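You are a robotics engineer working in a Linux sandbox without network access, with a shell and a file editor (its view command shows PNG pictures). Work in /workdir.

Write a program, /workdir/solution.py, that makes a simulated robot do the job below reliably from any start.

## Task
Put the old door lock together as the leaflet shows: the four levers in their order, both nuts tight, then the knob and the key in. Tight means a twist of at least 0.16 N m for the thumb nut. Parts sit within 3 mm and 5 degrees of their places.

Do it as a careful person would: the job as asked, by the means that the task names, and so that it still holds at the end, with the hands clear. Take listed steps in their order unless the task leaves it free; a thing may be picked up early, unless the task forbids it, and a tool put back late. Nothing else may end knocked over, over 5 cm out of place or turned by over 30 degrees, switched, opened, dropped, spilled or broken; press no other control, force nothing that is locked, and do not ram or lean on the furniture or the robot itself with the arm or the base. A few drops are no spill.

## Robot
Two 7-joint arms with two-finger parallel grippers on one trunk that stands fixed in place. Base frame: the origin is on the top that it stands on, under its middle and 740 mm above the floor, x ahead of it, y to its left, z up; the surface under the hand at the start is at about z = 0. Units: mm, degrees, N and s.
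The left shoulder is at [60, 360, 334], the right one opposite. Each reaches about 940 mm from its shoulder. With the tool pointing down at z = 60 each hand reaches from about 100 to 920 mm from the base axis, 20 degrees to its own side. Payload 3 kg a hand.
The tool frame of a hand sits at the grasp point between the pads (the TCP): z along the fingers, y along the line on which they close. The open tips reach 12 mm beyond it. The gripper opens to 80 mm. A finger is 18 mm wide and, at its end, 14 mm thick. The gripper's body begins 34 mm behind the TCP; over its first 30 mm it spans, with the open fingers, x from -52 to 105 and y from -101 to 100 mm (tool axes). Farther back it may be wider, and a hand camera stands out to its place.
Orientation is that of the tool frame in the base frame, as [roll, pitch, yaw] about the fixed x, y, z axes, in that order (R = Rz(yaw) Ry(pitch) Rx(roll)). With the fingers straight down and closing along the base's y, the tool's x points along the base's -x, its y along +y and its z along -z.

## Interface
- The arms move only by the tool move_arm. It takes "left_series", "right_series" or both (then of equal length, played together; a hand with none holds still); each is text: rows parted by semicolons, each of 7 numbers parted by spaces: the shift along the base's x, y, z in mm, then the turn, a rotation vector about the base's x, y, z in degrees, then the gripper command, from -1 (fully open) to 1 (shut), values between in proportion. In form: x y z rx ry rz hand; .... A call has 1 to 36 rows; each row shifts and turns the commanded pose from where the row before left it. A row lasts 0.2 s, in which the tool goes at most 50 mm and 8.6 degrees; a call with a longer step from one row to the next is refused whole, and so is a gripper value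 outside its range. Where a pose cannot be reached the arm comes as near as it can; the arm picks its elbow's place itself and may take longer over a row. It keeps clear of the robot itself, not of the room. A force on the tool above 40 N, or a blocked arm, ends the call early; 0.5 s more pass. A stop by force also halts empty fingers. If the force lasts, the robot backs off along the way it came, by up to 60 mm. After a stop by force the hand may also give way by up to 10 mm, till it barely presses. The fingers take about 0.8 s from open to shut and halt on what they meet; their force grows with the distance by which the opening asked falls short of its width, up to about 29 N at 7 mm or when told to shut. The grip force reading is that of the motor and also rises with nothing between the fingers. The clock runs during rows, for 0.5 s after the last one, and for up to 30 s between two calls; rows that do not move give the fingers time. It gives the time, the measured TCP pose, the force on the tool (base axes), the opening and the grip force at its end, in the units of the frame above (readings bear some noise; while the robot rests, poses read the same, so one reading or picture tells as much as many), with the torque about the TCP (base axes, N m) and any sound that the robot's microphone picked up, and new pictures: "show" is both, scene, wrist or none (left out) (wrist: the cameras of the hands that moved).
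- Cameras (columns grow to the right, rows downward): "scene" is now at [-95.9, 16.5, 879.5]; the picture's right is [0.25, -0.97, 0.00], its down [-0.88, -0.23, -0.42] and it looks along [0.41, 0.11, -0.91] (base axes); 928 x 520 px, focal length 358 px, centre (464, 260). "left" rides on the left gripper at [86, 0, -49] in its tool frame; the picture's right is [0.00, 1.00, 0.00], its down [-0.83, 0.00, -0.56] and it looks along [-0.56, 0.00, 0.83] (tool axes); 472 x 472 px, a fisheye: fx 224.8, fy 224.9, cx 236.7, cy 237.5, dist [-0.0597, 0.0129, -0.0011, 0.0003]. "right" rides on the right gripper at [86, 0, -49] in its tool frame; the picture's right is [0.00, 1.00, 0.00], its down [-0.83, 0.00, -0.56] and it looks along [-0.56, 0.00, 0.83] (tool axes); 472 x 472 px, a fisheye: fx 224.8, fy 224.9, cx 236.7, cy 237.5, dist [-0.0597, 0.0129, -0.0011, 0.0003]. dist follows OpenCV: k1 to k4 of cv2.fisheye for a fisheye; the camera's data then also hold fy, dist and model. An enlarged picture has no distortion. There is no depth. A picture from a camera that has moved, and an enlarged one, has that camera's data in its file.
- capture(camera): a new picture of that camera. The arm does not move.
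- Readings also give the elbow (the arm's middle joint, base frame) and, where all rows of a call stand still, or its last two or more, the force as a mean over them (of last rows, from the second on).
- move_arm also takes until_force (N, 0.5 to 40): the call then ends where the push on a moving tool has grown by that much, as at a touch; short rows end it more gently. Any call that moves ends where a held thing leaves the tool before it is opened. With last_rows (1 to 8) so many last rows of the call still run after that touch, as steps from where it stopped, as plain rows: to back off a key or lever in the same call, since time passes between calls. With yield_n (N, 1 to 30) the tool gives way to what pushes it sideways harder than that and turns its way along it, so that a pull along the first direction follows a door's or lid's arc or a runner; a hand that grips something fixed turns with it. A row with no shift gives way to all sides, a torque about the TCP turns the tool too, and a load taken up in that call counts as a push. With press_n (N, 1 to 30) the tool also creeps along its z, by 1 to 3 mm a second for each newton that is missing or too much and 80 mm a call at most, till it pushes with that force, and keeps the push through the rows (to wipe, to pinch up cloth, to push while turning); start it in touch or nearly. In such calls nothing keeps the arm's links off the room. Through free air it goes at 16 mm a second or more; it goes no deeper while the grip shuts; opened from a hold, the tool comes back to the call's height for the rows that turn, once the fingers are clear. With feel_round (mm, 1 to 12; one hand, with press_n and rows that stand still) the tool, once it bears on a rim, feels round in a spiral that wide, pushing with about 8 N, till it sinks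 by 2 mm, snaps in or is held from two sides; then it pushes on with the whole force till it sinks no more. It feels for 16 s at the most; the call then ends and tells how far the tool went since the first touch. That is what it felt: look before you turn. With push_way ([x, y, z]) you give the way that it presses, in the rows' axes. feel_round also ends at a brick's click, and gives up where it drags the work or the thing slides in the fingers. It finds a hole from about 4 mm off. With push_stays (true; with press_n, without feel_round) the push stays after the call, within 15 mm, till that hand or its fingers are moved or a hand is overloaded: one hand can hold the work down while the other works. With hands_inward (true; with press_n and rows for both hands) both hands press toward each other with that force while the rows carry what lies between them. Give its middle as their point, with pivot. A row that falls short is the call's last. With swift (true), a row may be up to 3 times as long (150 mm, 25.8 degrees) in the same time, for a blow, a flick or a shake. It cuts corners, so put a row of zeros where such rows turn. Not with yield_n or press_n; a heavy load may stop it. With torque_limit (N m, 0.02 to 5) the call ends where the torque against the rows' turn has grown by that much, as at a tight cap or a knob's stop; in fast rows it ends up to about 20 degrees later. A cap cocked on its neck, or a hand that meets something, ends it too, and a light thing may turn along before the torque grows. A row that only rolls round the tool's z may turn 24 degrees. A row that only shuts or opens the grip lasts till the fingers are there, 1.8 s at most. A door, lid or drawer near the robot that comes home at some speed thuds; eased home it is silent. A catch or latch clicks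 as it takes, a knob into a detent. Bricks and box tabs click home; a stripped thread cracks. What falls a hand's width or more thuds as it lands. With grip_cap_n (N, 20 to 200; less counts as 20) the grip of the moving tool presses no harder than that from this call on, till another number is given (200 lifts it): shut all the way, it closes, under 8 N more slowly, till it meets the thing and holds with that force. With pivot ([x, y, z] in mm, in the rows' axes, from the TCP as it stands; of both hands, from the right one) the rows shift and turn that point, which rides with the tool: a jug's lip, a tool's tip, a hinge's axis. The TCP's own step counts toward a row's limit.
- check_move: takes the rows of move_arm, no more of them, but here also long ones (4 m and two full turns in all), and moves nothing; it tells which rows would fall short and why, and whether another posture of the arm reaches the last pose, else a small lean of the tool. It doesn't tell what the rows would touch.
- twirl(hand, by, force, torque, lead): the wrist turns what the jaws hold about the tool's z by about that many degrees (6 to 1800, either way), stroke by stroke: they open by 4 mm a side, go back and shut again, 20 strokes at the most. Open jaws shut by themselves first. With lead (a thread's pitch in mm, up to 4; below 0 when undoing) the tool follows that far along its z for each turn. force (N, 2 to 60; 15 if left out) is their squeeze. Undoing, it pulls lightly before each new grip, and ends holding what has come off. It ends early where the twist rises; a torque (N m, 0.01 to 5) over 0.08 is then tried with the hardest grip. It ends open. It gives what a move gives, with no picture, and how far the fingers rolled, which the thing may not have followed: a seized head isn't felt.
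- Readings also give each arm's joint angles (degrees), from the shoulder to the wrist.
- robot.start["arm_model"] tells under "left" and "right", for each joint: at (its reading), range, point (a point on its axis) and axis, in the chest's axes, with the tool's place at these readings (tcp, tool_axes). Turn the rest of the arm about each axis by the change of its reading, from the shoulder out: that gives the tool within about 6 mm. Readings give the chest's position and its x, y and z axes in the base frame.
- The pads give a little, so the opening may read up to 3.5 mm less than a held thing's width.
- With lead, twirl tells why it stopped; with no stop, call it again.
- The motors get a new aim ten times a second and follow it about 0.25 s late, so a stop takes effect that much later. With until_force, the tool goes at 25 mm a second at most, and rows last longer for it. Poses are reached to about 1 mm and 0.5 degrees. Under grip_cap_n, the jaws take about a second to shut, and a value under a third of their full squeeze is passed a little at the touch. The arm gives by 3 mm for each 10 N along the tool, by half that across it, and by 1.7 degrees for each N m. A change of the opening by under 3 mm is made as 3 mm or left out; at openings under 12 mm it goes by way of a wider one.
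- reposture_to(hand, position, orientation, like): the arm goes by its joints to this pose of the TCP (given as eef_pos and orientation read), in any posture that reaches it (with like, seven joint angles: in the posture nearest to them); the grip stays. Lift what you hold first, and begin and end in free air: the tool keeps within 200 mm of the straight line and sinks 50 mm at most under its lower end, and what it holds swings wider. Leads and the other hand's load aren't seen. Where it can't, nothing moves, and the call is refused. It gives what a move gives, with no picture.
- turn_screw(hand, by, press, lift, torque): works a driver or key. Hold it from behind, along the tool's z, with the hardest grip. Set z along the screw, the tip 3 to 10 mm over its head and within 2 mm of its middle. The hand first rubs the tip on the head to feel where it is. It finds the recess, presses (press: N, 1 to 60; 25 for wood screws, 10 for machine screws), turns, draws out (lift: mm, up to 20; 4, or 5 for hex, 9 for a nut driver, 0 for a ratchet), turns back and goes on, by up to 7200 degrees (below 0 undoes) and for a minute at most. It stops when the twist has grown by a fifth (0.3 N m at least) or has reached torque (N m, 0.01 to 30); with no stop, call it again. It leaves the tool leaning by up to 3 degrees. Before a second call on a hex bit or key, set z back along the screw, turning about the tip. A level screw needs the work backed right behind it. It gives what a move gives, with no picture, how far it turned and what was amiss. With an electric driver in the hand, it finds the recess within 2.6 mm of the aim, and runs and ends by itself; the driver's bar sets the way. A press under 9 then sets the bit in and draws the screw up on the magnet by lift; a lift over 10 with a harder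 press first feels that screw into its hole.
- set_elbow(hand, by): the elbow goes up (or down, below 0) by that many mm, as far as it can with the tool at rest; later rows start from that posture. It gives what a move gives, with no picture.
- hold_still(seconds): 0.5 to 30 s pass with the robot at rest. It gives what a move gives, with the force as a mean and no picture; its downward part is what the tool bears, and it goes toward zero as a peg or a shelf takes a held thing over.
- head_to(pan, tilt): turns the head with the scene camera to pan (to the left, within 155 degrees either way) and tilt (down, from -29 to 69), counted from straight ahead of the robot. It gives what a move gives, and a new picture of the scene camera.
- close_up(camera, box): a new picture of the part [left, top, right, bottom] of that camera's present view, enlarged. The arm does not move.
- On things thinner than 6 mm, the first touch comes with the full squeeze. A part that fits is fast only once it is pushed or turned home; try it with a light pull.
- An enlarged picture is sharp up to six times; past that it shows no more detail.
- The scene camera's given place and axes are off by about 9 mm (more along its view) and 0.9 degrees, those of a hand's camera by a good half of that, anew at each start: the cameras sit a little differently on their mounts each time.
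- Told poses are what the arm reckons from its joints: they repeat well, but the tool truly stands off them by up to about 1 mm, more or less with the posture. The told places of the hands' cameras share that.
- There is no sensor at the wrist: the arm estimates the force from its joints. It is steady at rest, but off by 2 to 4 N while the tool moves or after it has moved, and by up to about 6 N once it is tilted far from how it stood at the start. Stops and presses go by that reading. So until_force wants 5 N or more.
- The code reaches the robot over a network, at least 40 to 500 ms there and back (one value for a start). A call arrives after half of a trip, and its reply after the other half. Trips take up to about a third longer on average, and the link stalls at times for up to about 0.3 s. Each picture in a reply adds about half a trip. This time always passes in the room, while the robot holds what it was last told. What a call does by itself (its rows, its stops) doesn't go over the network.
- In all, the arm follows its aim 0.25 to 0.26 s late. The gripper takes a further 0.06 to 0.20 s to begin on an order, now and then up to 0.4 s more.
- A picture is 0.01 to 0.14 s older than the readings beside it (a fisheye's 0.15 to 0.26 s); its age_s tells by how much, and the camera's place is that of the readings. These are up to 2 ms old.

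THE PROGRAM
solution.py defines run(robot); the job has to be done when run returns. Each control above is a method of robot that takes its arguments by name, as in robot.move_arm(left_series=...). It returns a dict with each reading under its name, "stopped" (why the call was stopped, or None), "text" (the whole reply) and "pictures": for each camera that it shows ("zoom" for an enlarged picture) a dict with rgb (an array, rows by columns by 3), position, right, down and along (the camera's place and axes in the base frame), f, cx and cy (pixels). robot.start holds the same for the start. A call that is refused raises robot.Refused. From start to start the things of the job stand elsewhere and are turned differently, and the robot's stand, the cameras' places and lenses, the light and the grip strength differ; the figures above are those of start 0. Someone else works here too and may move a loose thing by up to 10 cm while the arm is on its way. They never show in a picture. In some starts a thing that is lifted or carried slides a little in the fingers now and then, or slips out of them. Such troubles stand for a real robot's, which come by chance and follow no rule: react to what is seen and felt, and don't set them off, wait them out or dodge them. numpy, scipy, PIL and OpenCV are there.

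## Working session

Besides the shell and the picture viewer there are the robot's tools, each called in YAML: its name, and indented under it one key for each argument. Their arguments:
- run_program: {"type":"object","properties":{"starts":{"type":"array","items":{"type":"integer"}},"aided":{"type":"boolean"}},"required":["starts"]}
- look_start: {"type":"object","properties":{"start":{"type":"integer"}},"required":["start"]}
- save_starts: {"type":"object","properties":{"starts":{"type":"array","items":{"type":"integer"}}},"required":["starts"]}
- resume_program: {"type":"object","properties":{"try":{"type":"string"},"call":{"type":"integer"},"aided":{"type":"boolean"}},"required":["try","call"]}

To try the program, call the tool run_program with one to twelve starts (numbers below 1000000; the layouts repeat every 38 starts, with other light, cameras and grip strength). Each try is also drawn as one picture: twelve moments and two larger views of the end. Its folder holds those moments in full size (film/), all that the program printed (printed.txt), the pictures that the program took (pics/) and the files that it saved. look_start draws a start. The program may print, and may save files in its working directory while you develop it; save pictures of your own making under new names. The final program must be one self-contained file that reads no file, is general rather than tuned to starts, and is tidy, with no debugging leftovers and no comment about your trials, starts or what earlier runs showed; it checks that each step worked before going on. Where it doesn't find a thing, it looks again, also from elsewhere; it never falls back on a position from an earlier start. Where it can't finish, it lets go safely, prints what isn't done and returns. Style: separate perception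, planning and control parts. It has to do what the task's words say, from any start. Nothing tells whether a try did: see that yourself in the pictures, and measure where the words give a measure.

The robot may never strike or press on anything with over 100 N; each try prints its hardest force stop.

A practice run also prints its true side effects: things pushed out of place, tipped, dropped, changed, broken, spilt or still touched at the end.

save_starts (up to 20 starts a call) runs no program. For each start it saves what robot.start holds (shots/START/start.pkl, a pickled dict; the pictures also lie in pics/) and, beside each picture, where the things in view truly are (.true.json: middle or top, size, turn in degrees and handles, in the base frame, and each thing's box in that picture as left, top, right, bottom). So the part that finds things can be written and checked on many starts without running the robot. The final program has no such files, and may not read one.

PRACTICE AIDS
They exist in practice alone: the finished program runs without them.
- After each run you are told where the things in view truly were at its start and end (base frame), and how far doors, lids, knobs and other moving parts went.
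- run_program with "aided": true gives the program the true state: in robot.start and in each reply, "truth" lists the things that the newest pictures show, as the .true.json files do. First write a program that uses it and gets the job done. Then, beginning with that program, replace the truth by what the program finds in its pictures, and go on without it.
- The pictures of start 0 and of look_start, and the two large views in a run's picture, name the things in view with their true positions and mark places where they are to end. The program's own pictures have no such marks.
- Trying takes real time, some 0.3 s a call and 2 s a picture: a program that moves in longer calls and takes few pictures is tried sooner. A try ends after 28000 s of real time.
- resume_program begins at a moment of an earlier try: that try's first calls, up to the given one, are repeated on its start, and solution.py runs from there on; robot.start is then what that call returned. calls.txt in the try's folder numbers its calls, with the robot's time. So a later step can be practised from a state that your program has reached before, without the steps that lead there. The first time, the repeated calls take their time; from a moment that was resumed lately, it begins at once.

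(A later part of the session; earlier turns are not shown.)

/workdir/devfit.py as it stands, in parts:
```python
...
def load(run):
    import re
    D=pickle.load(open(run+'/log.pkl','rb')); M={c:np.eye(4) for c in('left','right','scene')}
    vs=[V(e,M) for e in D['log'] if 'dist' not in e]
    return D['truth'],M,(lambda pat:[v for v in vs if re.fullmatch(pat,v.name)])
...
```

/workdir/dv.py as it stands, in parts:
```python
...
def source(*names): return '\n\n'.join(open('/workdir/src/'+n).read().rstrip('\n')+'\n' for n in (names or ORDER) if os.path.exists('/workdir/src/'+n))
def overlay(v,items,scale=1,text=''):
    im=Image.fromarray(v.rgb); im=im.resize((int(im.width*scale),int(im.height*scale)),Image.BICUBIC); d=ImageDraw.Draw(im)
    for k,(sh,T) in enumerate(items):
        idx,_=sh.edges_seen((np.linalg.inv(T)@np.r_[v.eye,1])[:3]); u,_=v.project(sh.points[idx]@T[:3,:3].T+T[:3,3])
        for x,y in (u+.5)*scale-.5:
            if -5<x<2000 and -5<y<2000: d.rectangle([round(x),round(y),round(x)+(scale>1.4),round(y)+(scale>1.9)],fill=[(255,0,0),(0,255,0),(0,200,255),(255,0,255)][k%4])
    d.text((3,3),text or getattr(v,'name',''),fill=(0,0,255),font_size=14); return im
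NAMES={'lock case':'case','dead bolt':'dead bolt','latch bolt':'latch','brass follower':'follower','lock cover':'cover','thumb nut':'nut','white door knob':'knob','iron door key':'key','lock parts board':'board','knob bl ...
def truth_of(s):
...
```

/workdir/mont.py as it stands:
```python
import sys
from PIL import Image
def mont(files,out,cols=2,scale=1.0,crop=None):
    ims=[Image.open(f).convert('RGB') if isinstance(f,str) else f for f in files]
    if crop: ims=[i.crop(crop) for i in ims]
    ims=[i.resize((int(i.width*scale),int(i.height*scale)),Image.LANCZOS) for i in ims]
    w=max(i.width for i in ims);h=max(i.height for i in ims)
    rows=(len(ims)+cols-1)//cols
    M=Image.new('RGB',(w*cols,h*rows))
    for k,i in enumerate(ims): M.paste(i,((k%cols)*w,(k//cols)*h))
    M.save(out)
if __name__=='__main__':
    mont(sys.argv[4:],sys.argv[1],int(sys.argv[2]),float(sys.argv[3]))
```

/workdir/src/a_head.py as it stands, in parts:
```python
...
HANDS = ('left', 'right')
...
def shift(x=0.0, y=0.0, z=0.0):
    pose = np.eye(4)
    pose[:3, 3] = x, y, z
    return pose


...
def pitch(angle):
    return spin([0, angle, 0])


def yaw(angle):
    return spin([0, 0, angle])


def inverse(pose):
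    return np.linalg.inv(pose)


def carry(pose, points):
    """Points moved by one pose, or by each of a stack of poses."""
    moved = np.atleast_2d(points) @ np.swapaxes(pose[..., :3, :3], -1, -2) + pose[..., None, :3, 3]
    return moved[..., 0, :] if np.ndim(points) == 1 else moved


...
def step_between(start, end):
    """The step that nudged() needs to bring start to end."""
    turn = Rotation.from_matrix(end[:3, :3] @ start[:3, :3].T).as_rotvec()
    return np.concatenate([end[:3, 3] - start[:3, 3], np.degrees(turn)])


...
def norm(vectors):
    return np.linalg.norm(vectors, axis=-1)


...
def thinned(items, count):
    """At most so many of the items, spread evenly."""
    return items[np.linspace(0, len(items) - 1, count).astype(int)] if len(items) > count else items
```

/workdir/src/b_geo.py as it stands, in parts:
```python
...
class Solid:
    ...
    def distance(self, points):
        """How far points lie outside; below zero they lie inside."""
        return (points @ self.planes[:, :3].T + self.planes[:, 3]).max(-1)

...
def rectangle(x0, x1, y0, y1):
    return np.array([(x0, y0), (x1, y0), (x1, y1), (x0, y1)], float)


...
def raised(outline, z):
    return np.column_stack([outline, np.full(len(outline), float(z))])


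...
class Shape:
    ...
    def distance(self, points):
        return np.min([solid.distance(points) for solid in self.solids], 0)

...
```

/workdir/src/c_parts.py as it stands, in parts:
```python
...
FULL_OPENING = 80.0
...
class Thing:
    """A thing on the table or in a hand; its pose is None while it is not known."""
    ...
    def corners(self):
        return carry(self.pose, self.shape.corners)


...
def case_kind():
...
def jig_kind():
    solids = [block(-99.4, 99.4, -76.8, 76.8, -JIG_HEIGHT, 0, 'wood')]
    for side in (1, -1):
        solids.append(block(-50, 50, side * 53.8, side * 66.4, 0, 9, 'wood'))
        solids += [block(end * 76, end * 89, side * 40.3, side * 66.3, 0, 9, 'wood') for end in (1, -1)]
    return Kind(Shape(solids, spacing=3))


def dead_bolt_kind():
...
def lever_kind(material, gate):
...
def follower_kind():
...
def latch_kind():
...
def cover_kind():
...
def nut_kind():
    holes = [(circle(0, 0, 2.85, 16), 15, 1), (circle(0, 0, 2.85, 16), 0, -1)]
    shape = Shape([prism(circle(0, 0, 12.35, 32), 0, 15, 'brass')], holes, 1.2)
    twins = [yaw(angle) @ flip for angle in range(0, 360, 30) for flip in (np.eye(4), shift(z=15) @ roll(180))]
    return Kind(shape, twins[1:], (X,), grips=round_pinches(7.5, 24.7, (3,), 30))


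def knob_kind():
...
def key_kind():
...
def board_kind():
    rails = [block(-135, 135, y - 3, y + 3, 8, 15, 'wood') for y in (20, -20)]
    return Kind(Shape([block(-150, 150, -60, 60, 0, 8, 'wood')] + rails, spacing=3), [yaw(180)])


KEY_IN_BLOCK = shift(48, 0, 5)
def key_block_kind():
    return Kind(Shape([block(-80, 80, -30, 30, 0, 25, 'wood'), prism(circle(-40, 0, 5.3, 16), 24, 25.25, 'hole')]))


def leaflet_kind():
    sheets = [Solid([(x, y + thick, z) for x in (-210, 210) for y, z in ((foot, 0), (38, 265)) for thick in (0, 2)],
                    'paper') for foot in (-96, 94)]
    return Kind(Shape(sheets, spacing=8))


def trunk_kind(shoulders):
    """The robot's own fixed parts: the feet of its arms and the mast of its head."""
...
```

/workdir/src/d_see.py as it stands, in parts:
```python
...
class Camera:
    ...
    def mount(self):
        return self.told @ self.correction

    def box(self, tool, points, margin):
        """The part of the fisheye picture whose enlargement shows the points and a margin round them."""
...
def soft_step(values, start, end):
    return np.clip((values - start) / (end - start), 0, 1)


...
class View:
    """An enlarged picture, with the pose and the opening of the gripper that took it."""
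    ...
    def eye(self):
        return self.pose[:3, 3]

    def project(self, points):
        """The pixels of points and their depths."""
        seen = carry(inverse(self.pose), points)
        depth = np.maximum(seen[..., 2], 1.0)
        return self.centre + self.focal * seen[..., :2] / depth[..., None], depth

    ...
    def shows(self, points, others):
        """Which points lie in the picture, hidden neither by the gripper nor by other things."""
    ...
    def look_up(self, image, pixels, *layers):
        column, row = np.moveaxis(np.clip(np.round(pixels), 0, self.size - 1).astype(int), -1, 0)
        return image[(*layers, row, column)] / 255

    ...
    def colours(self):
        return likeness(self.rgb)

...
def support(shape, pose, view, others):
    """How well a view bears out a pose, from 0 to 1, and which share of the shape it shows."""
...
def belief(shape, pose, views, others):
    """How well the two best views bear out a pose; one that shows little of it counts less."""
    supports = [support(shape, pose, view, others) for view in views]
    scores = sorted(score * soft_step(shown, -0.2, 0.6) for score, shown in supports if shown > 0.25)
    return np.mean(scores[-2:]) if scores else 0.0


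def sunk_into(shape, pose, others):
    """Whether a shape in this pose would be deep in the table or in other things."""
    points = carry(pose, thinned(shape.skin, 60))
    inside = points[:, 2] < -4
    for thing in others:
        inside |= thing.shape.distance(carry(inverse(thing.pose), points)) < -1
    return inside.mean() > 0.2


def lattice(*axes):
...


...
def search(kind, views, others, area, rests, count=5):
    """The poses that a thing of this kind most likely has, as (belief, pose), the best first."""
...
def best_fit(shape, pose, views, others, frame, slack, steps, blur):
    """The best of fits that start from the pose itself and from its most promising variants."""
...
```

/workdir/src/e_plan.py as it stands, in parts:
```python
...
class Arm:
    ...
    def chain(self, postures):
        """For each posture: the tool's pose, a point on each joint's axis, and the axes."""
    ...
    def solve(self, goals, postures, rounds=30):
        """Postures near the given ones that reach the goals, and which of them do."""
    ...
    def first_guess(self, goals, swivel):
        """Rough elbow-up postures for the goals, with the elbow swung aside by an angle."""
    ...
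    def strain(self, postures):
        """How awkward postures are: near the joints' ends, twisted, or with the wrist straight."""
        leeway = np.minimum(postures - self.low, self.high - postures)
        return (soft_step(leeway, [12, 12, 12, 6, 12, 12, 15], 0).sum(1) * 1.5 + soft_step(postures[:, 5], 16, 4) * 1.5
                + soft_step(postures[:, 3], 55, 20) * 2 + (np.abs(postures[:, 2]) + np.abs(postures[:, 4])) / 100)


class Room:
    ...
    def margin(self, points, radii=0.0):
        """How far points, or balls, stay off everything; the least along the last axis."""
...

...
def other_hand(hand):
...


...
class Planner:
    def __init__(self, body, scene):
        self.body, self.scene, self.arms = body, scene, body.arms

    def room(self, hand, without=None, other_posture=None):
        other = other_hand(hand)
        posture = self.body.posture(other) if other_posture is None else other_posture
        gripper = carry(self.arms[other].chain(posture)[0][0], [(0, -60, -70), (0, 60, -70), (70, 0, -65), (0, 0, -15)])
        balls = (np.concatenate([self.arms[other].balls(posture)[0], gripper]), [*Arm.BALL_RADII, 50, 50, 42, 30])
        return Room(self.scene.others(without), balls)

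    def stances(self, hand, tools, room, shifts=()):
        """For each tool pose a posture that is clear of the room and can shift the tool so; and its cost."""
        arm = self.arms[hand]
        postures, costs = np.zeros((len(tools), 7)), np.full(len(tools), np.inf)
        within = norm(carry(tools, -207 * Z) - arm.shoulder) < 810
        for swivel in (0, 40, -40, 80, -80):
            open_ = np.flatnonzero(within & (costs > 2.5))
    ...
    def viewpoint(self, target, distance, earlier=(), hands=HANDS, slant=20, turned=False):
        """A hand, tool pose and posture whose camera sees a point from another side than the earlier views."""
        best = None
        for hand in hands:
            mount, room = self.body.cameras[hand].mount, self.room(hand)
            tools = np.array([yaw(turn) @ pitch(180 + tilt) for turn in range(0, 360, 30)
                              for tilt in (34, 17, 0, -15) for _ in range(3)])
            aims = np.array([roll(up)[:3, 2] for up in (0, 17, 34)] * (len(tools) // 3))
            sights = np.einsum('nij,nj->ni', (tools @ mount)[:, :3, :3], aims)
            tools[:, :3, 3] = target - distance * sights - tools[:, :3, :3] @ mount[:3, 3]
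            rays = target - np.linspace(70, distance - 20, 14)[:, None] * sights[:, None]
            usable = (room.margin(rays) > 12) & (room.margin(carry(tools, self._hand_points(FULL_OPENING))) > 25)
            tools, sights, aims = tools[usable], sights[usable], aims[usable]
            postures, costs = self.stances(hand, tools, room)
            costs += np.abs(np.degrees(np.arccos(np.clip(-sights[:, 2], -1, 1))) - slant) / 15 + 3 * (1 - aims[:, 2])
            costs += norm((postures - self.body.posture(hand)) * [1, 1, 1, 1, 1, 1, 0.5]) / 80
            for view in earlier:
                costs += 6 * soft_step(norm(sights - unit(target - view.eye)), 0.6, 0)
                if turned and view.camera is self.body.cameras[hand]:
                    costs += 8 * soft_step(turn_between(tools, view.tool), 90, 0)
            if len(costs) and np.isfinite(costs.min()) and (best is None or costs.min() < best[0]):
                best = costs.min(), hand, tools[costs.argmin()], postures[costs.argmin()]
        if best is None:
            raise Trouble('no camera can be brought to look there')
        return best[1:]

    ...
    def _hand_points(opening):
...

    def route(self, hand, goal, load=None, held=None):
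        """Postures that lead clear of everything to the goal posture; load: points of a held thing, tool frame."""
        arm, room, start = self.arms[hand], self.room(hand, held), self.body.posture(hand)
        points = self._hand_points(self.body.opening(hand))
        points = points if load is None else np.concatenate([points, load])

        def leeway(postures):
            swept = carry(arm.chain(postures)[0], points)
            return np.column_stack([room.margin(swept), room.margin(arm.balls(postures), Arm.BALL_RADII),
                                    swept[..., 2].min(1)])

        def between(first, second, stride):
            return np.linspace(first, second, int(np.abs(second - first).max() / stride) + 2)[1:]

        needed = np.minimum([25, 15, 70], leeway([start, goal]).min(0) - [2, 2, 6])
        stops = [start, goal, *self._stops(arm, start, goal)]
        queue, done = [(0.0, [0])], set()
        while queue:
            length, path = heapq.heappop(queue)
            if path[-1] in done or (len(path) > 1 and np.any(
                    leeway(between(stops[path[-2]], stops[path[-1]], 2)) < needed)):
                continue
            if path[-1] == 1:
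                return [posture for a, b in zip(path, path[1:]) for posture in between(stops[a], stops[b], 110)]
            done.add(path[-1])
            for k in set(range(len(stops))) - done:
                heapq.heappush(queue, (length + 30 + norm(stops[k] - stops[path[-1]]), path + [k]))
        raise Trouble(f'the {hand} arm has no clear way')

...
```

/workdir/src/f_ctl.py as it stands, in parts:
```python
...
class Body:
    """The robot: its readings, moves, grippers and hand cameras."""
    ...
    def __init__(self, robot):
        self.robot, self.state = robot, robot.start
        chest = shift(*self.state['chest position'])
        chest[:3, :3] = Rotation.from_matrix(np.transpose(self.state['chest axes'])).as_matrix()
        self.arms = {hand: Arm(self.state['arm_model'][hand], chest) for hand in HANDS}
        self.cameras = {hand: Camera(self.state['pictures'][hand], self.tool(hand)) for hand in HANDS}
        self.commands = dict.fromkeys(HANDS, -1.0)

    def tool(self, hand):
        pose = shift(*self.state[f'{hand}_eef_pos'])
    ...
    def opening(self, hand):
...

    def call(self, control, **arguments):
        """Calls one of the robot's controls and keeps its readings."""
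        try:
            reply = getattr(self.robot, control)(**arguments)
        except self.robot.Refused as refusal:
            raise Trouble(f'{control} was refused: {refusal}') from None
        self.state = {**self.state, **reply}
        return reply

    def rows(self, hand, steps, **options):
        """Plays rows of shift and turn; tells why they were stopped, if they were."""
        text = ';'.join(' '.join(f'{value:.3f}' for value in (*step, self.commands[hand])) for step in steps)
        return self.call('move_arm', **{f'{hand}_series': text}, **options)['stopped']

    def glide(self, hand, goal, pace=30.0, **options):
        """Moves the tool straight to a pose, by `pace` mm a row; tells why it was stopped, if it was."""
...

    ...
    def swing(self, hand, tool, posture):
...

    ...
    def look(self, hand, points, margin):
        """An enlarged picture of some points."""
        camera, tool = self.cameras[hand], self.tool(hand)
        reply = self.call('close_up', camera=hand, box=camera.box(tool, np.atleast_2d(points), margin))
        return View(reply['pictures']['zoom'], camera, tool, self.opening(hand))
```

```bash
cd /workdir; python3 - <<'E'
import re
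def sub(f,a,b):
    s=open(f).read(); assert s.count(a)==1,(f,a,s.count(a)); open(f,'w').write(s.replace(a,b))
f='src/d_see.py'
sub(f,'''    """How well the two best views bear out a pose; one that shows little of it counts less."""
    supports = [support(shape, pose, view, others) for view in views]
    scores = sorted(score * soft_step(shown, -0.2, 0.6) for score, shown in supports if shown > 0.25)
    return np.mean(scores[-2:]) if scores else 0.0
''','''    """How well the views from the two best places bear out a pose; one that shows little of it counts less."""
    scores = {}
    for view in views:
        score, shown = support(shape, pose, view, others)
        if shown > 0.25:
            place = tuple(np.round(view.tool[:3, 3]))
            scores[place] = max(scores.get(place, 0), score * soft_step(shown, -0.2, 0.6))
    return np.mean(sorted(scores.values())[-2:]) if scores else 0.0
''')
sub(f,'''    points = carry(pose, thinned(shape.skin, 60))
    inside = points[:, 2] < -4
    for thing in others:
        inside |= thing.shape.distance(carry(inverse(thing.pose), points)) < -1
''','''    points = carry(pose, thinned(shape.skin - 1.2 * shape.skin_normals, 60))
    inside = points[:, 2] < -4
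    for thing in others:
        inside |= thing.shape.distance(carry(inverse(thing.pose), points)) < -0.5
''')
f='src/e_plan.py'
sub(f,'''        self.body, self.scene, self.arms = body, scene, body.arms

    def room(self, hand, without=None, other_posture=None):
        other = other_hand(hand)
        posture = self.body.posture(other) if other_posture is None else other_posture
''','''        self.body, self.scene, self.arms = body, scene, body.arms
        self.parks = {hand: self.station(hand, 300, 560, 570) for hand in HANDS}

    def station(self, hand, x, aside, z):
        """A tool pose and posture high over the table, from which the camera looks down at it."""
        arm, side = self.arms[hand], np.sign(self.arms[hand].shoulder[1])
        tool = yaw(np.clip(side * (aside - 360) / 12, -15, 15)) @ pitch(198)
        tool[:3, 3] = [x, side * aside, z] - tool[:3, :3] @ self.body.cameras[hand].mount[:3, 3]
        return tool, arm.solve(tool[None], arm.first_guess(tool[None], 0))[0][0]

    def room(self, hand, without=None, as_it_stands=False):
        """The room of one arm. The other one counts as parked, unless it holds something."""
        other = other_hand(hand)
        posture = self.body.posture(other) if as_it_stands or other in self.body.loads else self.parks[other][1]
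''')
sub(f,'''            usable = (room.margin(rays) > 12) & (room.margin(carry(tools, self._hand_points(FULL_OPENING))) > 25)
''','''            swept = carry(tools, self._hand_points(FULL_OPENING))
            usable = (room.margin(rays) > 12) & (room.margin(swept) > 25) & (swept[..., 2].min(1) > self.scene.ceiling)
''')
sub(f,'''    def route(self, hand, goal, load=None, held=None):
        """Postures that lead clear of everything to the goal posture; load: points of a held thing, tool frame."""
        arm, room, start = self.arms[hand], self.room(hand, held), self.body.posture(hand)
        points = self._hand_points(self.body.opening(hand))
        points = points if load is None else np.concatenate([points, load])
''','''    def route(self, hand, goal):
        """Postures that lead an arm, and what it holds, clear of everything to the goal posture."""
        held, grip = self.body.loads.get(hand, (None, None))
        arm, room, start = self.arms[hand], self.room(hand, held, as_it_stands=True), self.body.posture(hand)
        points = self._hand_points(self.body.opening(hand))
        if held:
            points = np.concatenate([points, carry(inverse(grip), thinned(held.shape.points, 80))])
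''')
sub(f,"needed = np.minimum([25, 15, 70], ","needed = np.minimum([25, 15, self.scene.ceiling], ")
f='src/f_ctl.py'
sub(f,'''        self.commands = dict.fromkeys(HANDS, -1.0)
''','''        self.commands = dict.fromkeys(HANDS, -1.0)
        self.loads = {}
''')
sub(f,'''        self.state = {**self.state, **reply}
        return reply
''','''        self.state = {**self.state, **reply}
        for hand, (thing, grip) in self.loads.items():
            thing.pose = self.tool(hand) @ inverse(grip)
        return reply

    def bear(self, hand, thing):
        """Notes that a thing, as it is now, rides with a hand."""
        self.loads[hand] = thing, inverse(thing.pose) @ self.tool(hand)
''')
E
cat > src/d2_scene.py <<'E'
TABLE = (-60, 720, -760, 760)
SURE, LIKELY = 0.6, 0.35
LEVERS = (('brass', -20), ('steel', -18), ('copper', -16), ('black', -14))


def area_round(point, reach):
    return point[0] - reach, point[0] + reach, point[1] - reach, point[1] + reach


class Scene:
    """The things on the table, in the order in which they are looked for, and where they are."""

    def __init__(self, shoulders):
        nut = nut_kind()
        kinds = {'robot': trunk_kind(shoulders), 'leaflet': leaflet_kind(), 'case': case_kind(), 'jig': jig_kind(),
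                 'cover': cover_kind(), 'knob': knob_kind(), 'dead bolt': dead_bolt_kind(), 'latch': latch_kind(),
                 'follower': follower_kind(), 'first nut': nut, 'second nut': nut,
                 **{f'{material} lever': lever_kind(material, gate) for material, gate in LEVERS},
                 'board': board_kind(), 'key block': key_block_kind(), 'key': key_kind()}
        self.things = {name: Thing(name, kind) for name, kind in kinds.items()}
        self['robot'].pose = np.eye(4)
        self.lock = [self['case'], self['jig']]

    def __getitem__(self, name):
        return self.things[name]

    def others(self, *without):
        return [thing for thing in self.things.values() if thing.pose is not None and thing not in without]

    def missing(self):
        return [thing for thing in self.things.values() if thing.pose is None]

    @property
    def ceiling(self):
        """The height under which a hand may meet something that is not known."""
        return max([70] + [thing.shape.corners[:, 2].max() + 20 for thing in self.missing()])

    def put(self, thing, pose):
        """Notes where a thing is; the jig and what is built in go with the case."""
        if thing is self['case']:
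            for part in self.lock[1:]:
                part.pose = pose if part.pose is None else pose @ inverse(thing.pose) @ part.pose
        thing.pose = pose

    def find(self, thing, views, area=TABLE):
        """Searches the views for a thing; gives how well they bear out the best pose, and that pose."""
        kind, others = thing.kind, self.others(thing, self['jig'] if thing is self['case'] else None)
        found = []
        if thing is self['key'] and self['key block'].pose is not None:
            stand = self['key block'].pose @ KEY_IN_BLOCK
            found = [best_fit(kind.shape, stand @ yaw(turn), views, others, stand, (2, 2, 2, 2, 2, 6),
                              lattice([0], [0], [0], [0], [0], range(-40, 41, 10)), 1.0) for turn in (0, 180)]
        for rests, count in ((kind.rests[:1], 5), (kind.rests[1:] + kind.leans, 8)):
            if rests and max([score for score, _ in found], default=0) < SURE:
                found += search(kind, views, others, area, rests, count)
        return max(found, key=lambda item: item[0], default=(0.0, None))
E
cat > src/g_job.py <<'E'
class Lookout:
    """Brings the hands and their cameras about and keeps the scene up to date."""

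    def __init__(self, body, scene, planner):
        self.body, self.scene, self.planner = body, scene, planner

    def travel(self, hand, tool, posture):
        if other_hand(hand) not in self.body.loads:
            self.park(other_hand(hand))
        self._follow_route(hand, tool, posture)

    def park(self, hand):
        tool, posture = self.planner.parks[hand]
        if norm(self.body.tool(hand)[:3, 3] - tool[:3, 3]) > 10:
            self._follow_route(hand, tool, posture)

    def _follow_route(self, hand, tool, posture):
        for stop in self.planner.route(hand, posture)[:-1]:
            self.body.swing(hand, self.body.arms[hand].chain(stop)[0][0], stop)
        self.body.swing(hand, tool, posture)

    def survey(self, stations):
        """Views of the table from stations (x, how far aside, z), with each hand on its own side."""
        views = []
        for hand, station in itertools.product(HANDS, stations):
            self.travel(hand, *self.planner.station(hand, *station))
            y = self.body.tool(hand)[1, 3]
            views.append(self.body.look(hand, raised(rectangle(-60, 720, y - 500, y + 500), 0), 0))
            for x0, y0 in itertools.product((-40, 320), (y - 400, y - 20)):
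                views.append(self.body.look(hand, raised(rectangle(x0, x0 + 400, y0, y0 + 420), 0), 0))
        return views

    def view_of(self, point, reach, distance, earlier=(), **options):
        """A view of all within reach of a point, from another side than the earlier views."""
        hand, tool, posture = self.planner.viewpoint(point, distance, earlier, **options)
        self.travel(hand, tool, posture)
        return self.body.look(hand, point, reach)

    def calibrate(self):
        """Looks at the case from several sides with each camera, and corrects the cameras by it."""
        case, sightings = self.scene['case'], []
        others = self.scene.others(case, self.scene['jig'])
        for hand in HANDS:
            views = []
            for slant in (10, 35, 35, 35, 25):
                views.append(self.view_of(case.middle, 105, 250, views, hands=[hand], slant=slant, turned=True))
                steps = lattice(*[range(-12, 13, 3)] * 2, (-8, 0, 8), [0], [0], (-2, 0, 2))
                score, pose = best_fit(case.shape, case.pose, views[-1:], others, shift(*case.middle),
                                       (6, 6, 6, 1.5, 1.5, 2), steps, 1.5)
                log('cal', hand, score, step_between(case.pose, pose))  #dev
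                if score > LIKELY:
                    sightings.append((views[-1], pose))
        self.scene.put(case, calibrate(self.body.cameras.values(), sightings, case.pose))

    def discover(self, things, views):
        for thing in things:
            if thing.pose is None:
                score, pose = self.scene.find(thing, views)
                log('found', thing.name, score, pose)  #dev
                if score > LIKELY:
                    self.scene.put(thing, pose)


def run(robot):
    body = Body(robot)
    scene = Scene([arm.shoulder for arm in body.arms.values()])
    lookout = Lookout(body, scene, Planner(body, scene))
    watch(body, scene)  #dev
    for hand in HANDS:
        body.glide(hand, shift(z=420 - body.tool(hand)[2, 3]) @ body.tool(hand))
    views = lookout.survey([(300, 570, 450), (320, 170, 450)])
    lookout.discover([scene['leaflet'], scene['case']], views)
    lookout.calibrate()
    lookout.park('right')
E
cat > devtail.py <<'E'


# ---- development only ----
import os as _os, pickle as _pickle, time as _time
np.set_printoptions(suppress=True, linewidth=220, precision=2)
_D = {'calls': 0, 'views': 0, 't0': _time.time()}
def _f(a):
    if isinstance(a, np.ndarray) and a.shape == (4, 4):
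        e = Rotation.from_matrix(a[:3, :3]).as_euler('xyz', degrees=True)
        return '<%.1f %.1f %.1f | %.1f %.1f %.1f>' % (*a[:3, 3], *e)
    if isinstance(a, (float, np.floating)): return '%.2f' % a
    return str(a)
def log(*a):
    with open('log.txt', 'a') as f: f.write('[%d v%d %ds] ' % (_D['calls'], _D['views'], _time.time() - _D['t0']) + ' '.join(map(_f, a)) + '\n')
def watch(body, scene):
    _D.update(body=body, scene=scene); _os.makedirs('v', exist_ok=True)
    _pickle.dump({k: v for k, v in body.robot.start.items() if k != 'truth'}, open('start.pkl', 'wb'))
def snapshot():
    b, s = _D['body'], _D['scene']
    return dict(poses={n: t.pose for n, t in s.things.items()}, corr={h: c.correction for h, c in b.cameras.items()}, lock=[t.name for t in s.lock],
                loads={h: (t.name, g) for h, (t, g) in b.loads.items()}, commands=dict(b.commands), calls=_D['calls'],
                state={k: v for k, v in b.state.items() if k not in ('pictures', 'truth', 'arm_model')})
def mark(name):
    _pickle.dump(snapshot(), open('state_%03d_%s.pkl' % (_D['calls'], name.replace(' ', '_')), 'wb')); log('=====', name)
_call = Body.call
def _logged_call(self, control, **arguments):
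    _D['calls'] += 1
    try: reply = _call(self, control, **arguments)
    except Trouble as e: log('REFUSED', e); _D['calls'] -= 1; raise
    if reply.get('stopped'): log('stopped', control, reply['stopped'])
    with open('replies.txt', 'a') as f: f.write('#%d %s %s\n%s\n' % (_D['calls'], control, str(arguments)[:300], reply['text'][:2500].split('truth')[0]))
    if control == 'close_up':
        p = dict(reply['pictures']['zoom']); cv2.imwrite('v/%03d.png' % _D['views'], np.asarray(p.pop('rgb'))[..., ::-1])
        h = arguments['camera']
        _pickle.dump(dict(pic=p, hand=h, tool=self.tool(h), opening=self.opening(h), before=snapshot(), truth=reply.get('truth')), open('v/%03d.pkl' % _D['views'], 'wb'))
        _D['views'] += 1
    return reply
Body.call = _logged_call
_run = run
def run(robot):
    try: _run(robot)
    except Exception:
        import traceback; log(traceback.format_exc()); print(traceback.format_exc()[-700:])
    mark('end')
E
cat > build.py <<'E'
import sys,re
from dv import source
s=source()
if len(sys.argv)>1 and sys.argv[1]=='final':
    s=''.join(l for l in s.splitlines(True) if not l.rstrip().endswith('#dev'))
else:
    s+=open('devtail.py').read()
    for extra in sys.argv[1:]: s+=open(extra).read()
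compile(s,'solution.py','exec'); open('solution.py','w').write(s); print(len(s.splitlines()),'lines')
E
cat > c4.py <<'E'
from dv import *
exec(compile(source(),'sol','exec'))
class R: start=pickle.load(open('shots/0/start.pkl','rb'))
b=Body(R); S=Scene([a.shoulder for a in b.arms.values()]); P=Planner(b,S)
print([a.shoulder for a in b.arms.values()], [a.points for a in b.arms.values()][0], b.tool('left'))
for h in HANDS:
    print(P.parks[h][0][:3,3],P.parks[h][1], b.arms[h].chain(P.parks[h][1])[0][0][:3,3])
    for st in [(300, 570, 450), (320, 170, 450)]:
        T,q=P.station(h,*st); print(T[:3,3],q,b.arms[h].chain(q)[0][0][:3,3]); t=time.time(); print(P.route(h,q),time.time()-t)
        y=T[1,3]
        print(b.cameras[h].box(T,raised(rectangle(-60, 720, y - 500, y + 500), 0),0),[b.cameras[h].box(T,raised(rectangle(x0, x0 + 400, y0, y0 + 420), 0), 0) for x0, y0 in itertools.product((-40, 320), (y - 400, y - 20))])
S['leaflet'].pose=shift(585,114,0)@yaw(-93); S.put(S['case'],shift(350,100,12)@yaw(-90))
class V: pass
for h in HANDS:
    vs=[]
    for slant in (10,35,35,35,25):
        t=time.time(); hand,T,q=P.viewpoint(S['case'].middle,250,vs,hands=[h],slant=slant,turned=True)
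        v=V(); v.eye=(T@b.cameras[h].mount)[:3,3]; v.camera=b.cameras[h]; v.tool=T; vs.append(v)
        print(h,v.eye,Rotation.from_matrix(T[:3,:3]).as_euler('xyz',degrees=True),q,round(time.time()-t,1))
E
OPENBLAS_NUM_THREADS=1 python3 c4.py
```

```text
[array([ 59.97, 360.09, 334.  ]), array([  59.83, -359.91,  334.  ])] [[ 59.97 360.09 334.  ]
 [ 59.97 360.09 334.  ]
 [-41.44 324.61 631.2 ]
 [ 30.87 352.59 659.2 ]
 [385.9  487.22 558.6 ]
 [385.9  487.22 558.6 ]
 [468.3  518.21 451.6 ]] [[ -1.    0.   -0.  468.2]
 [  0.    1.   -0.  518.2]
 [  0.   -0.   -1.  351.4]
 [  0.    0.    0.    1. ]]
[363.69 577.01 496.22] [-32.29 -21.38  -0.03 114.63  -5.44 103.93 -17.81] [363.69 577.01 496.22]
[363.69 587.01 376.22] [-32.92 -20.44  -0.75 131.33  -5.92  86.25 -17.29] [363.69 587.01 376.22]
[array([-32.92, -20.44,  -0.75, 131.33,  -5.92,  86.25, -17.29])] 0.028671979904174805
[78, 78, 396, 396] [[110, 65, 296, 243], [224, 78, 396, 250], [82, 155, 252, 321], [197, 177, 375, 356]]
[383.67 152.89 376.22] [ 29.43 -19.27   0.67 130.19   4.83  86.51  14.  ] [383.67 152.89 376.22]
[array([ 29.43, -19.27,   0.67, 130.19,   4.83,  86.51,  14.  ])] 0.047071218490600586
[78, 78, 396, 397] [[78, 78, 242, 243], [175, 65, 363, 247], [95, 170, 276, 351], [219, 147, 391, 317]]
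[ 365.17 -576.74  496.51] [-32.13 -21.15  -0.03 114.36  -5.4  103.97 -17.67] [ 365.17 -576.74  496.51]
[ 365.17 -586.74  376.51] [-32.76 -20.22  -0.75 131.08  -5.88  86.3  -17.16] [ 365.17 -586.74  376.51]
[array([-32.76, -20.22,  -0.75, 131.08,  -5.88,  86.3 , -17.16])] 0.07642960548400879
[78, 78, 396, 397] [[78, 78, 249, 250], [178, 65, 363, 243], [98, 177, 277, 356], [222, 155, 392, 321]]
[ 384.81 -151.91  376.51] [ 29.43 -18.99   0.7  129.88   4.83  86.55  14.02] [ 384.81 -151.91  376.51]
[array([ 29.43, -18.99,   0.7 , 129.88,   4.83,  86.55,  14.02])] 0.0443568229675293
[78, 78, 396, 396] [[111, 65, 299, 247], [231, 78, 396, 244], [83, 147, 256, 317], [198, 171, 379, 351]]Traceback (most recent call last):
  File "/workdir/c4.py", line 17, in <module>
    t=time.time(); hand,T,q=P.viewpoint(S['case'].middle,250,vs,hands=[h],slant=slant,turned=True)
                            ~~~~~~~~~~~^^^^^^^^^^^^^^^^^^^^^^^^^^^^^^^^^^^^^^^^^^^^^^^^^^^^^^^^^^^
  File "sol", line 1259, in viewpoint
  File "sol", line 1111, in stances
  File "sol", line 1127, in _stance_costs
  File "sol", line 1032, in strain
  File "sol", line 530, in soft_step
TypeError: unsupported operand type(s) for -: 'int' and 'list'
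```

```bash
cd /workdir; sed -i 's/soft_step(leeway, \[12, 12, 12, 6, 12, 12, 15\], 0)/soft_step(leeway, self.LEEWAY, 0)/; s/^    BALL_RADII = \(.*\)$/    BALL_RADII = \1\n    LEEWAY = np.array([12, 12, 12, 6, 12, 12, 15])/' src/e_plan.py; OPENBLAS_NUM_THREADS=1 python3 c4.py | tail -10; python3 build.py
```

```text
left [286.04 137.07 269.32] [180. -17. 150.] [ 39.44  -6.69   1.38 145.98   3.92  57.47   8.21] 0.3
left [420.37 221.63 237.27] [180.   0.  60.] [ 33.77 -13.72  -0.01 158.48   0.    35.23 -86.22] 0.3
left [471.63  29.63 237.27] [180.   0. -30.] [  40.43   -3.79   -0.    147.41    0.     36.37 -169.56] 0.3
left [279.63 -21.63 237.27] [-180.    0. -120.] [ 49.53  -9.98  -0.   154.54   0.    35.44 109.54] 0.3
left [349.45  99.31 280.5 ] [-180.  -34. -120.] [ 23.02 -10.15   1.53 154.56  46.92  50.12  48.97] 0.3
right [286.    63.38 269.38] [ 180.  -17. -150.] [ 52.05  16.42   4.05 115.52   6.97  63.61  22.13] 0.3
right [419.93 -21.7  237.38] [180.   0. -60.] [ 52.58   7.36   0.01 132.71  -0.    39.93 -67.42] 0.3
right [471.7  169.93 237.38] [180.   0.  30.] [  55.25   17.65    0.    117.62   -0.     44.73 -154.75] 0.3
right [280.07 221.7  237.38] [180.   0. 120.] [ 85.9   16.15 -23.92 121.83   9.39  43.73 116.  ] 0.3
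right [186.07   5.69 194.01] [ 180.   15. -150.] [ 65.97  -0.46  -3.78 151.12 -26.11  18.33  56.24] 0.3
1531 lines
```

run_program:
  starts: [0]
  aided: true

```text
start 0: the program ran to its end; ended at 102 s after 55 calls; force stops 0; side effects: none; picture: runs/012_start0/film.png
truly, at the start (base frame, mm): dead bolt middle [518.0, 392.0, 8.0], turned 159.0 degrees; brass lock lever middle [336.0, 479.0, 16.0], turned 9.0 degrees; steel lock lever middle [352.0, 380.0, 16.0], turned 9.0 degrees; copper lock lever middle [328.0, 528.0, 16.0], turned 9.0 degrees; black lock lever middle [344.0, 430.0, 16.0], turned 9.0 degrees; latch bolt middle [248.0, 545.0, 6.0], turned -116.0 degrees; brass follower middle [223.0, 393.0, 11.0], turned 26.0 degrees; lock cover middle [192.0, -171.0, 9.0], turned -48.0 degrees; white door knob middle [226.0, -354.0, 33.0], turned -177.0 degrees; iron door key middle [385.0, -166.0, 43.0], turned -89.0 degrees; thumb nut middle [452.0, -236.0, 8.0], turned 122.0 degrees; thumb nut middle [540.0, -185.0, 8.0], turned 87.0 degrees; leaflet middle [585.0, 114.0, 133.0], turned -93.0 degrees; lock case middle [350.0, 100.0, 30.0], turned -90.0 degrees; knob block middle [384.0, -117.0, 13.0], turned -89.0 degrees; lock parts board middle [350.0, 405.0, 8.0], turned -81.0 degrees
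truly, at the end (base frame, mm): dead bolt middle [518.0, 392.0, 8.0], turned 159.0 degrees; brass lock lever middle [336.0, 479.0, 16.0], turned 9.0 degrees; steel lock lever middle [352.0, 380.0, 16.0], turned 9.0 degrees; copper lock lever middle [328.0, 528.0, 16.0], turned 9.0 degrees; black lock lever middle [344.0, 430.0, 16.0], turned 9.0 degrees; latch bolt middle [248.0, 545.0, 6.0], turned -116.0 degrees; brass follower middle [223.0, 393.0, 11.0], turned 26.0 degrees; lock cover middle [192.0, -171.0, 9.0], turned -48.0 degrees; white door knob middle [226.0, -354.0, 33.0], turned -177.0 degrees; iron door key middle [385.0, -166.0, 43.0], turned -89.0 degrees; thumb nut middle [452.0, -236.0, 8.0], turned 122.0 degrees; thumb nut middle [540.0, -185.0, 8.0], turned 87.0 degrees
```

```bash
cd /workdir; cat runs/012_start0/log.txt; cat > sv.py <<'E'
# sv.py run first last cols scale [after]: overlays of the scene as known just after each view
from dv import *
exec(compile(source(),'sol','exec'))
S=Scene([(60,360,334),(60,-360,334)])
class Cam:
    def __init__(s): s.correction=np.eye(4)
def load(run,k,cams=None):
    d=pickle.load(open('%s/v/%03d.pkl'%(run,k),'rb')); p=dict(d['pic']); p['rgb']=np.array(Image.open('%s/v/%03d.png'%(run,k)).convert('RGB'))
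    if cams is None: c=Cam(); c.correction=d['before']['corr'][d['hand']]
    else: c=cams[d['hand']]
    v=View(p,c,d['tool'],d['opening']); v.name='v%d %s'%(k,d['hand'][0]); v.d=d; return v
def after(run,k):
    v=pickle.load(open('%s/v/%03d.pkl'%(run,k),'rb')); c=v['before']['calls']
    f='%s/v/%03d.after'%(run,k)
    if os.path.exists(f): return pickle.load(open(f,'rb'))
    return pickle.load(open(sorted(glob.glob(run+'/state_*'))[-1],'rb'))
def setscene(st):
    for n,p in st['poses'].items(): S[n].pose=p
    S.lock=[S[n] for n in st['lock']]
if __name__=='__main__':
    run=glob.glob('runs/'+sys.argv[1]+'*')[0] if not sys.argv[1].startswith('runs') else sys.argv[1]
    ks=[k for r in sys.argv[2].split(',') for k in range(int(r.split('-')[0]),int(r.split('-')[-1])+1)]
    ims=[]; sc=float(sys.argv[4])
    for k in ks:
        v=load(run,k); st=after(run,k); setscene(st); v.camera.correction=st['corr'][v.d['hand']]
        ims.append(overlay(v,[] if len(sys.argv)>5 else [(t.shape,t.pose) for t in S.others(S['robot'],S['jig'])],sc))
    mont(ims,'/tmp/a.png',int(sys.argv[3]),1)
E
OPENBLAS_NUM_THREADS=1 python3 sv.py 012 0-29 6 0.66
```

```text
[28 v20 32s] found leaflet 0.67 <332.8 -667.5 -0.5 | -1.2 -0.1 -0.4>
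[28 v20 44s] found case 0.71 <348.7 99.2 12.5 | -0.1 -0.2 -89.8>
[31 v21 58s] cal left 0.69 [-2.76  0.7   0.75  0.49  0.69  0.23]
[33 v22 61s] cal left 0.68 [ 2.69  2.83  0.08  0.41  0.38 -0.19]
[35 v23 64s] cal left 0.70 [ 2.52 -0.68 -1.53  0.45  0.28  0.12]
[39 v24 71s] cal left 0.80 [ 0.4  -1.6  -2.21  0.57 -0.59 -0.16]
[41 v25 74s] cal left 0.86 [ 0.19 -2.11 -0.    0.53 -0.24 -0.02]
[44 v26 78s] cal right 0.84 [-1.76  4.42 -2.69  0.34 -0.34 -0.58]
[46 v27 82s] cal right 0.69 [ 4.62 -0.71 -2.87 -0.1  -0.03 -0.56]
[49 v28 86s] cal right 0.51 [-8.68 -1.09 -7.16 -0.45  0.84 -0.2 ]
[51 v29 89s] cal right 0.50 [ 0.15 -5.49  0.59  0.56 -0.11  0.01]
[54 v30 94s] cal right 0.50 [-0.63  2.7   0.51 -0.63  0.15 -0.12]
[55 v30 97s] ===== end
```

View /tmp/a.png

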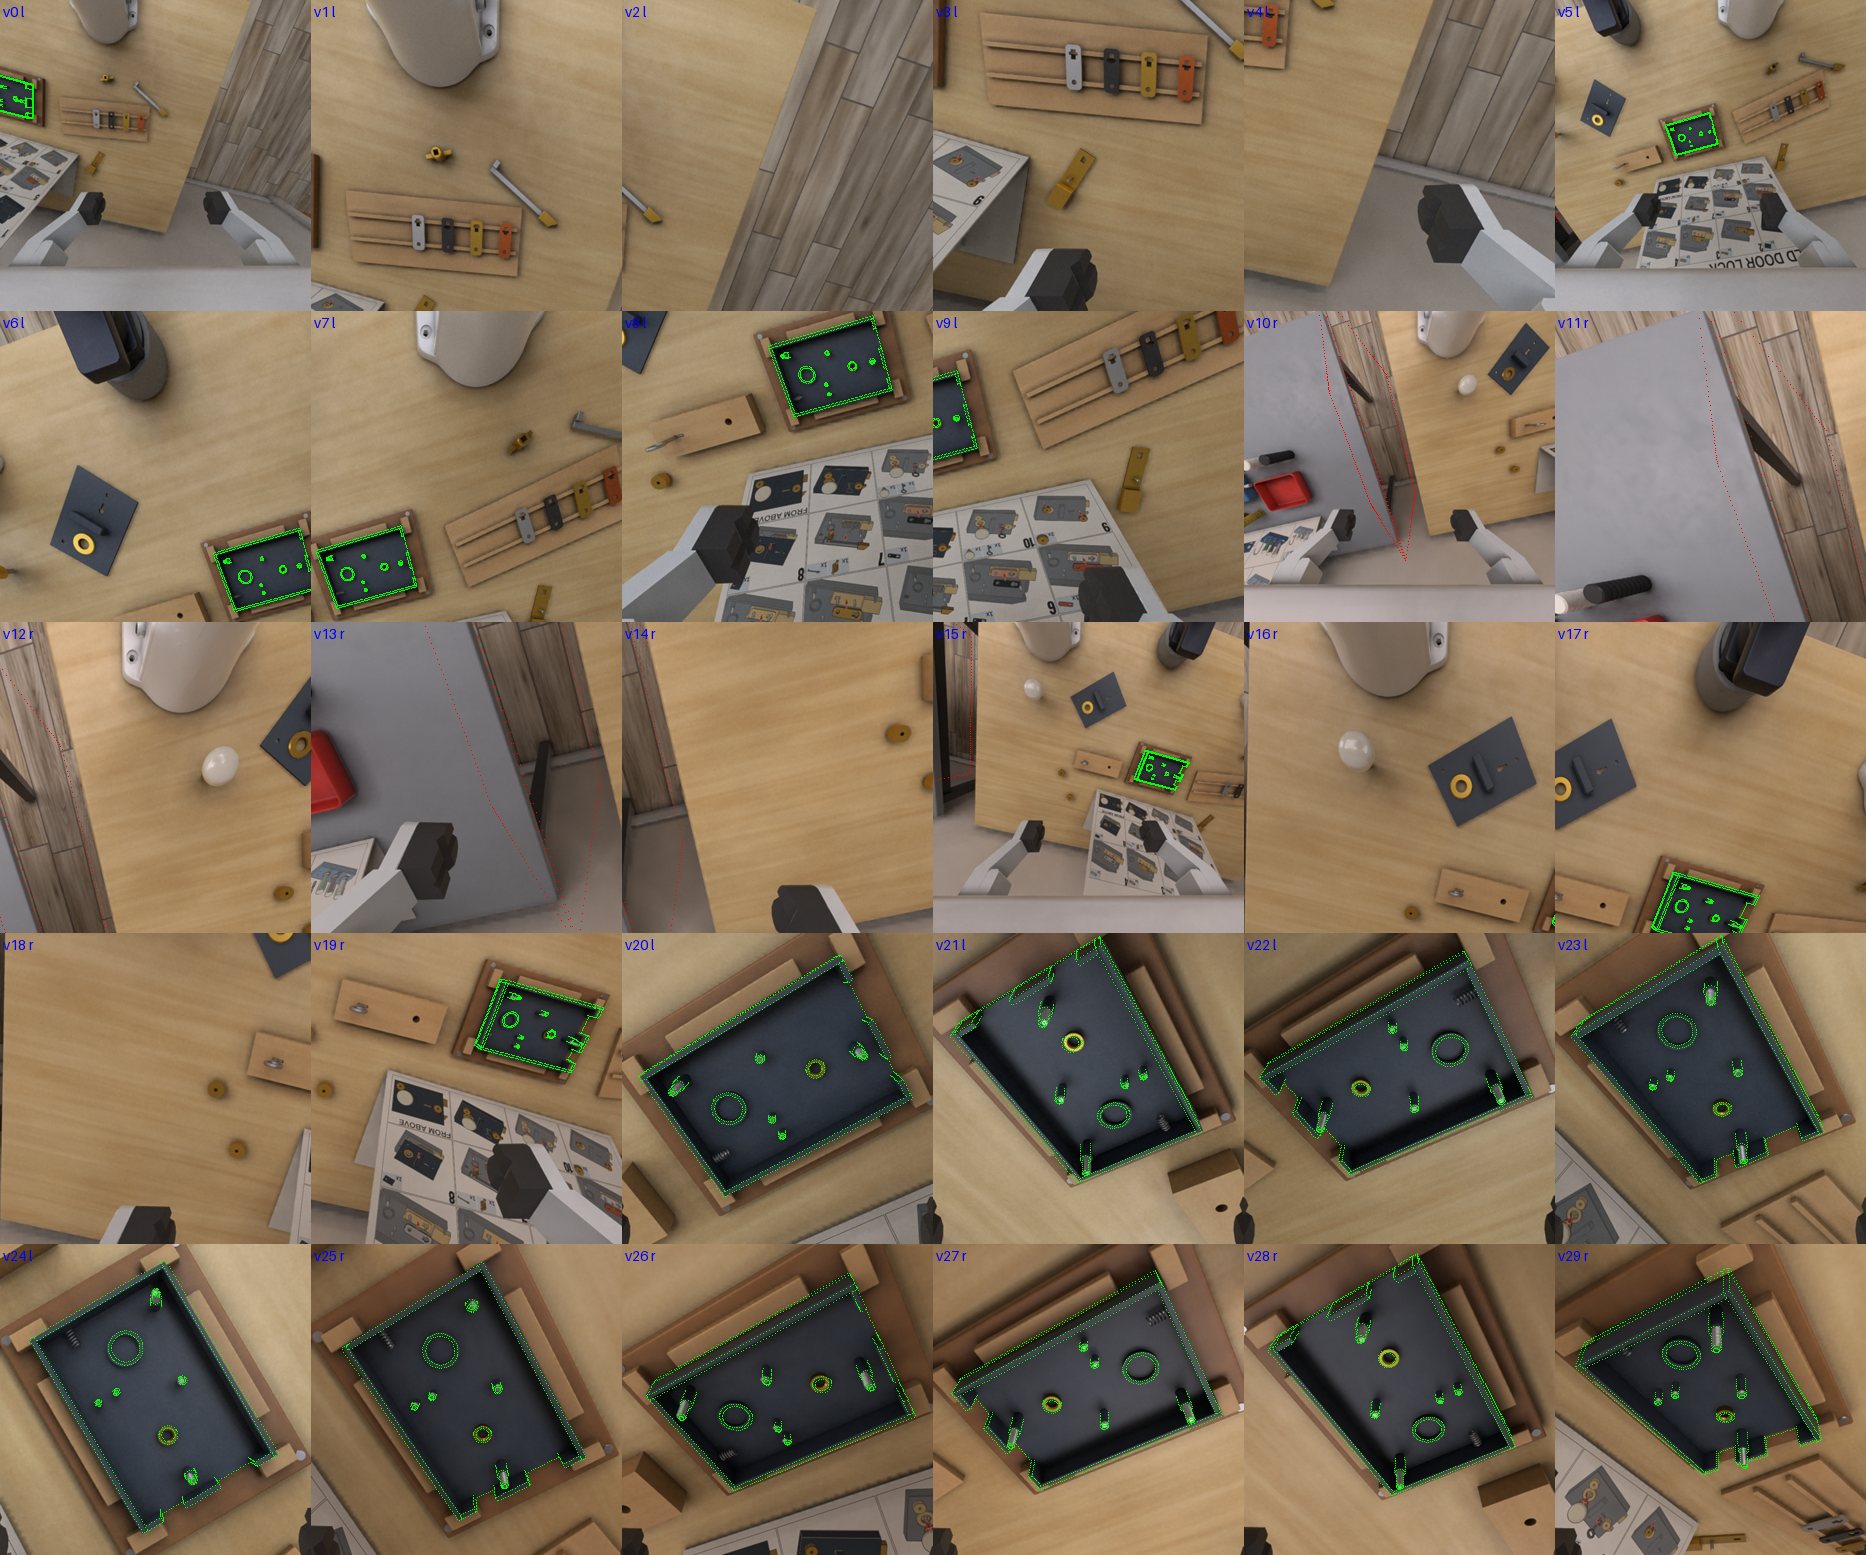

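```bash
cd /workdir; cat > c5.py <<'E'
from sv import *
def tints(rgb):
    red, green, blue = np.moveaxis(np.log(cv2.GaussianBlur(rgb.astype(np.float32), (0, 0), 2) + 4), -1, 0)
    return np.dstack([green-blue, red-green])
def views008(s):
    D=pickle.load(open('runs/008_start%d/log.pkl'%s,'rb')); V=[]
    for e in D['log']:
        if not re.fullmatch('t[lr][02]',e['name']): continue
        h=e['cam']; tool=shift(*e['read'][h+'_eef_pos']); tool[:3,:3]=Rotation.from_euler('xyz',e['read'][h+'_orientation'],degrees=True).as_matrix()
        V.append(View(e,Cam(),tool,80))
    return V
ims=[]
for s in range(12):
    V=views008(s)
    xs,ys=np.arange(-200,900,10),np.arange(-1000,1001,10)
    cells=lattice(xs,ys,[0]); central=(np.abs(cells[:,0]-300)<200)&(np.abs(cells[:,1])<400)
    votes=np.zeros(len(cells)); seen=np.zeros(len(cells))
    for v in V:
        sh=v.shows(cells,[S['robot']]); px=v.project(cells)[0]; t=v.look_up(tints(v.rgb),px)*255
        wood=v.look_up(v.colours['wood'],px)>.5
        ref=np.median(t[sh&central&wood],0)
        votes+=sh*(norm(t-ref)<0.09); seen+=sh
    m=(votes/np.maximum(seen,1)).reshape(len(xs),len(ys))
    ims.append(Image.fromarray((m*255).astype(np.uint8)).convert('RGB'))
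mont(ims,'/tmp/a.png',4,2)
E
OPENBLAS_NUM_THREADS=1 python3 c5.py
```

```text
(no output)
```

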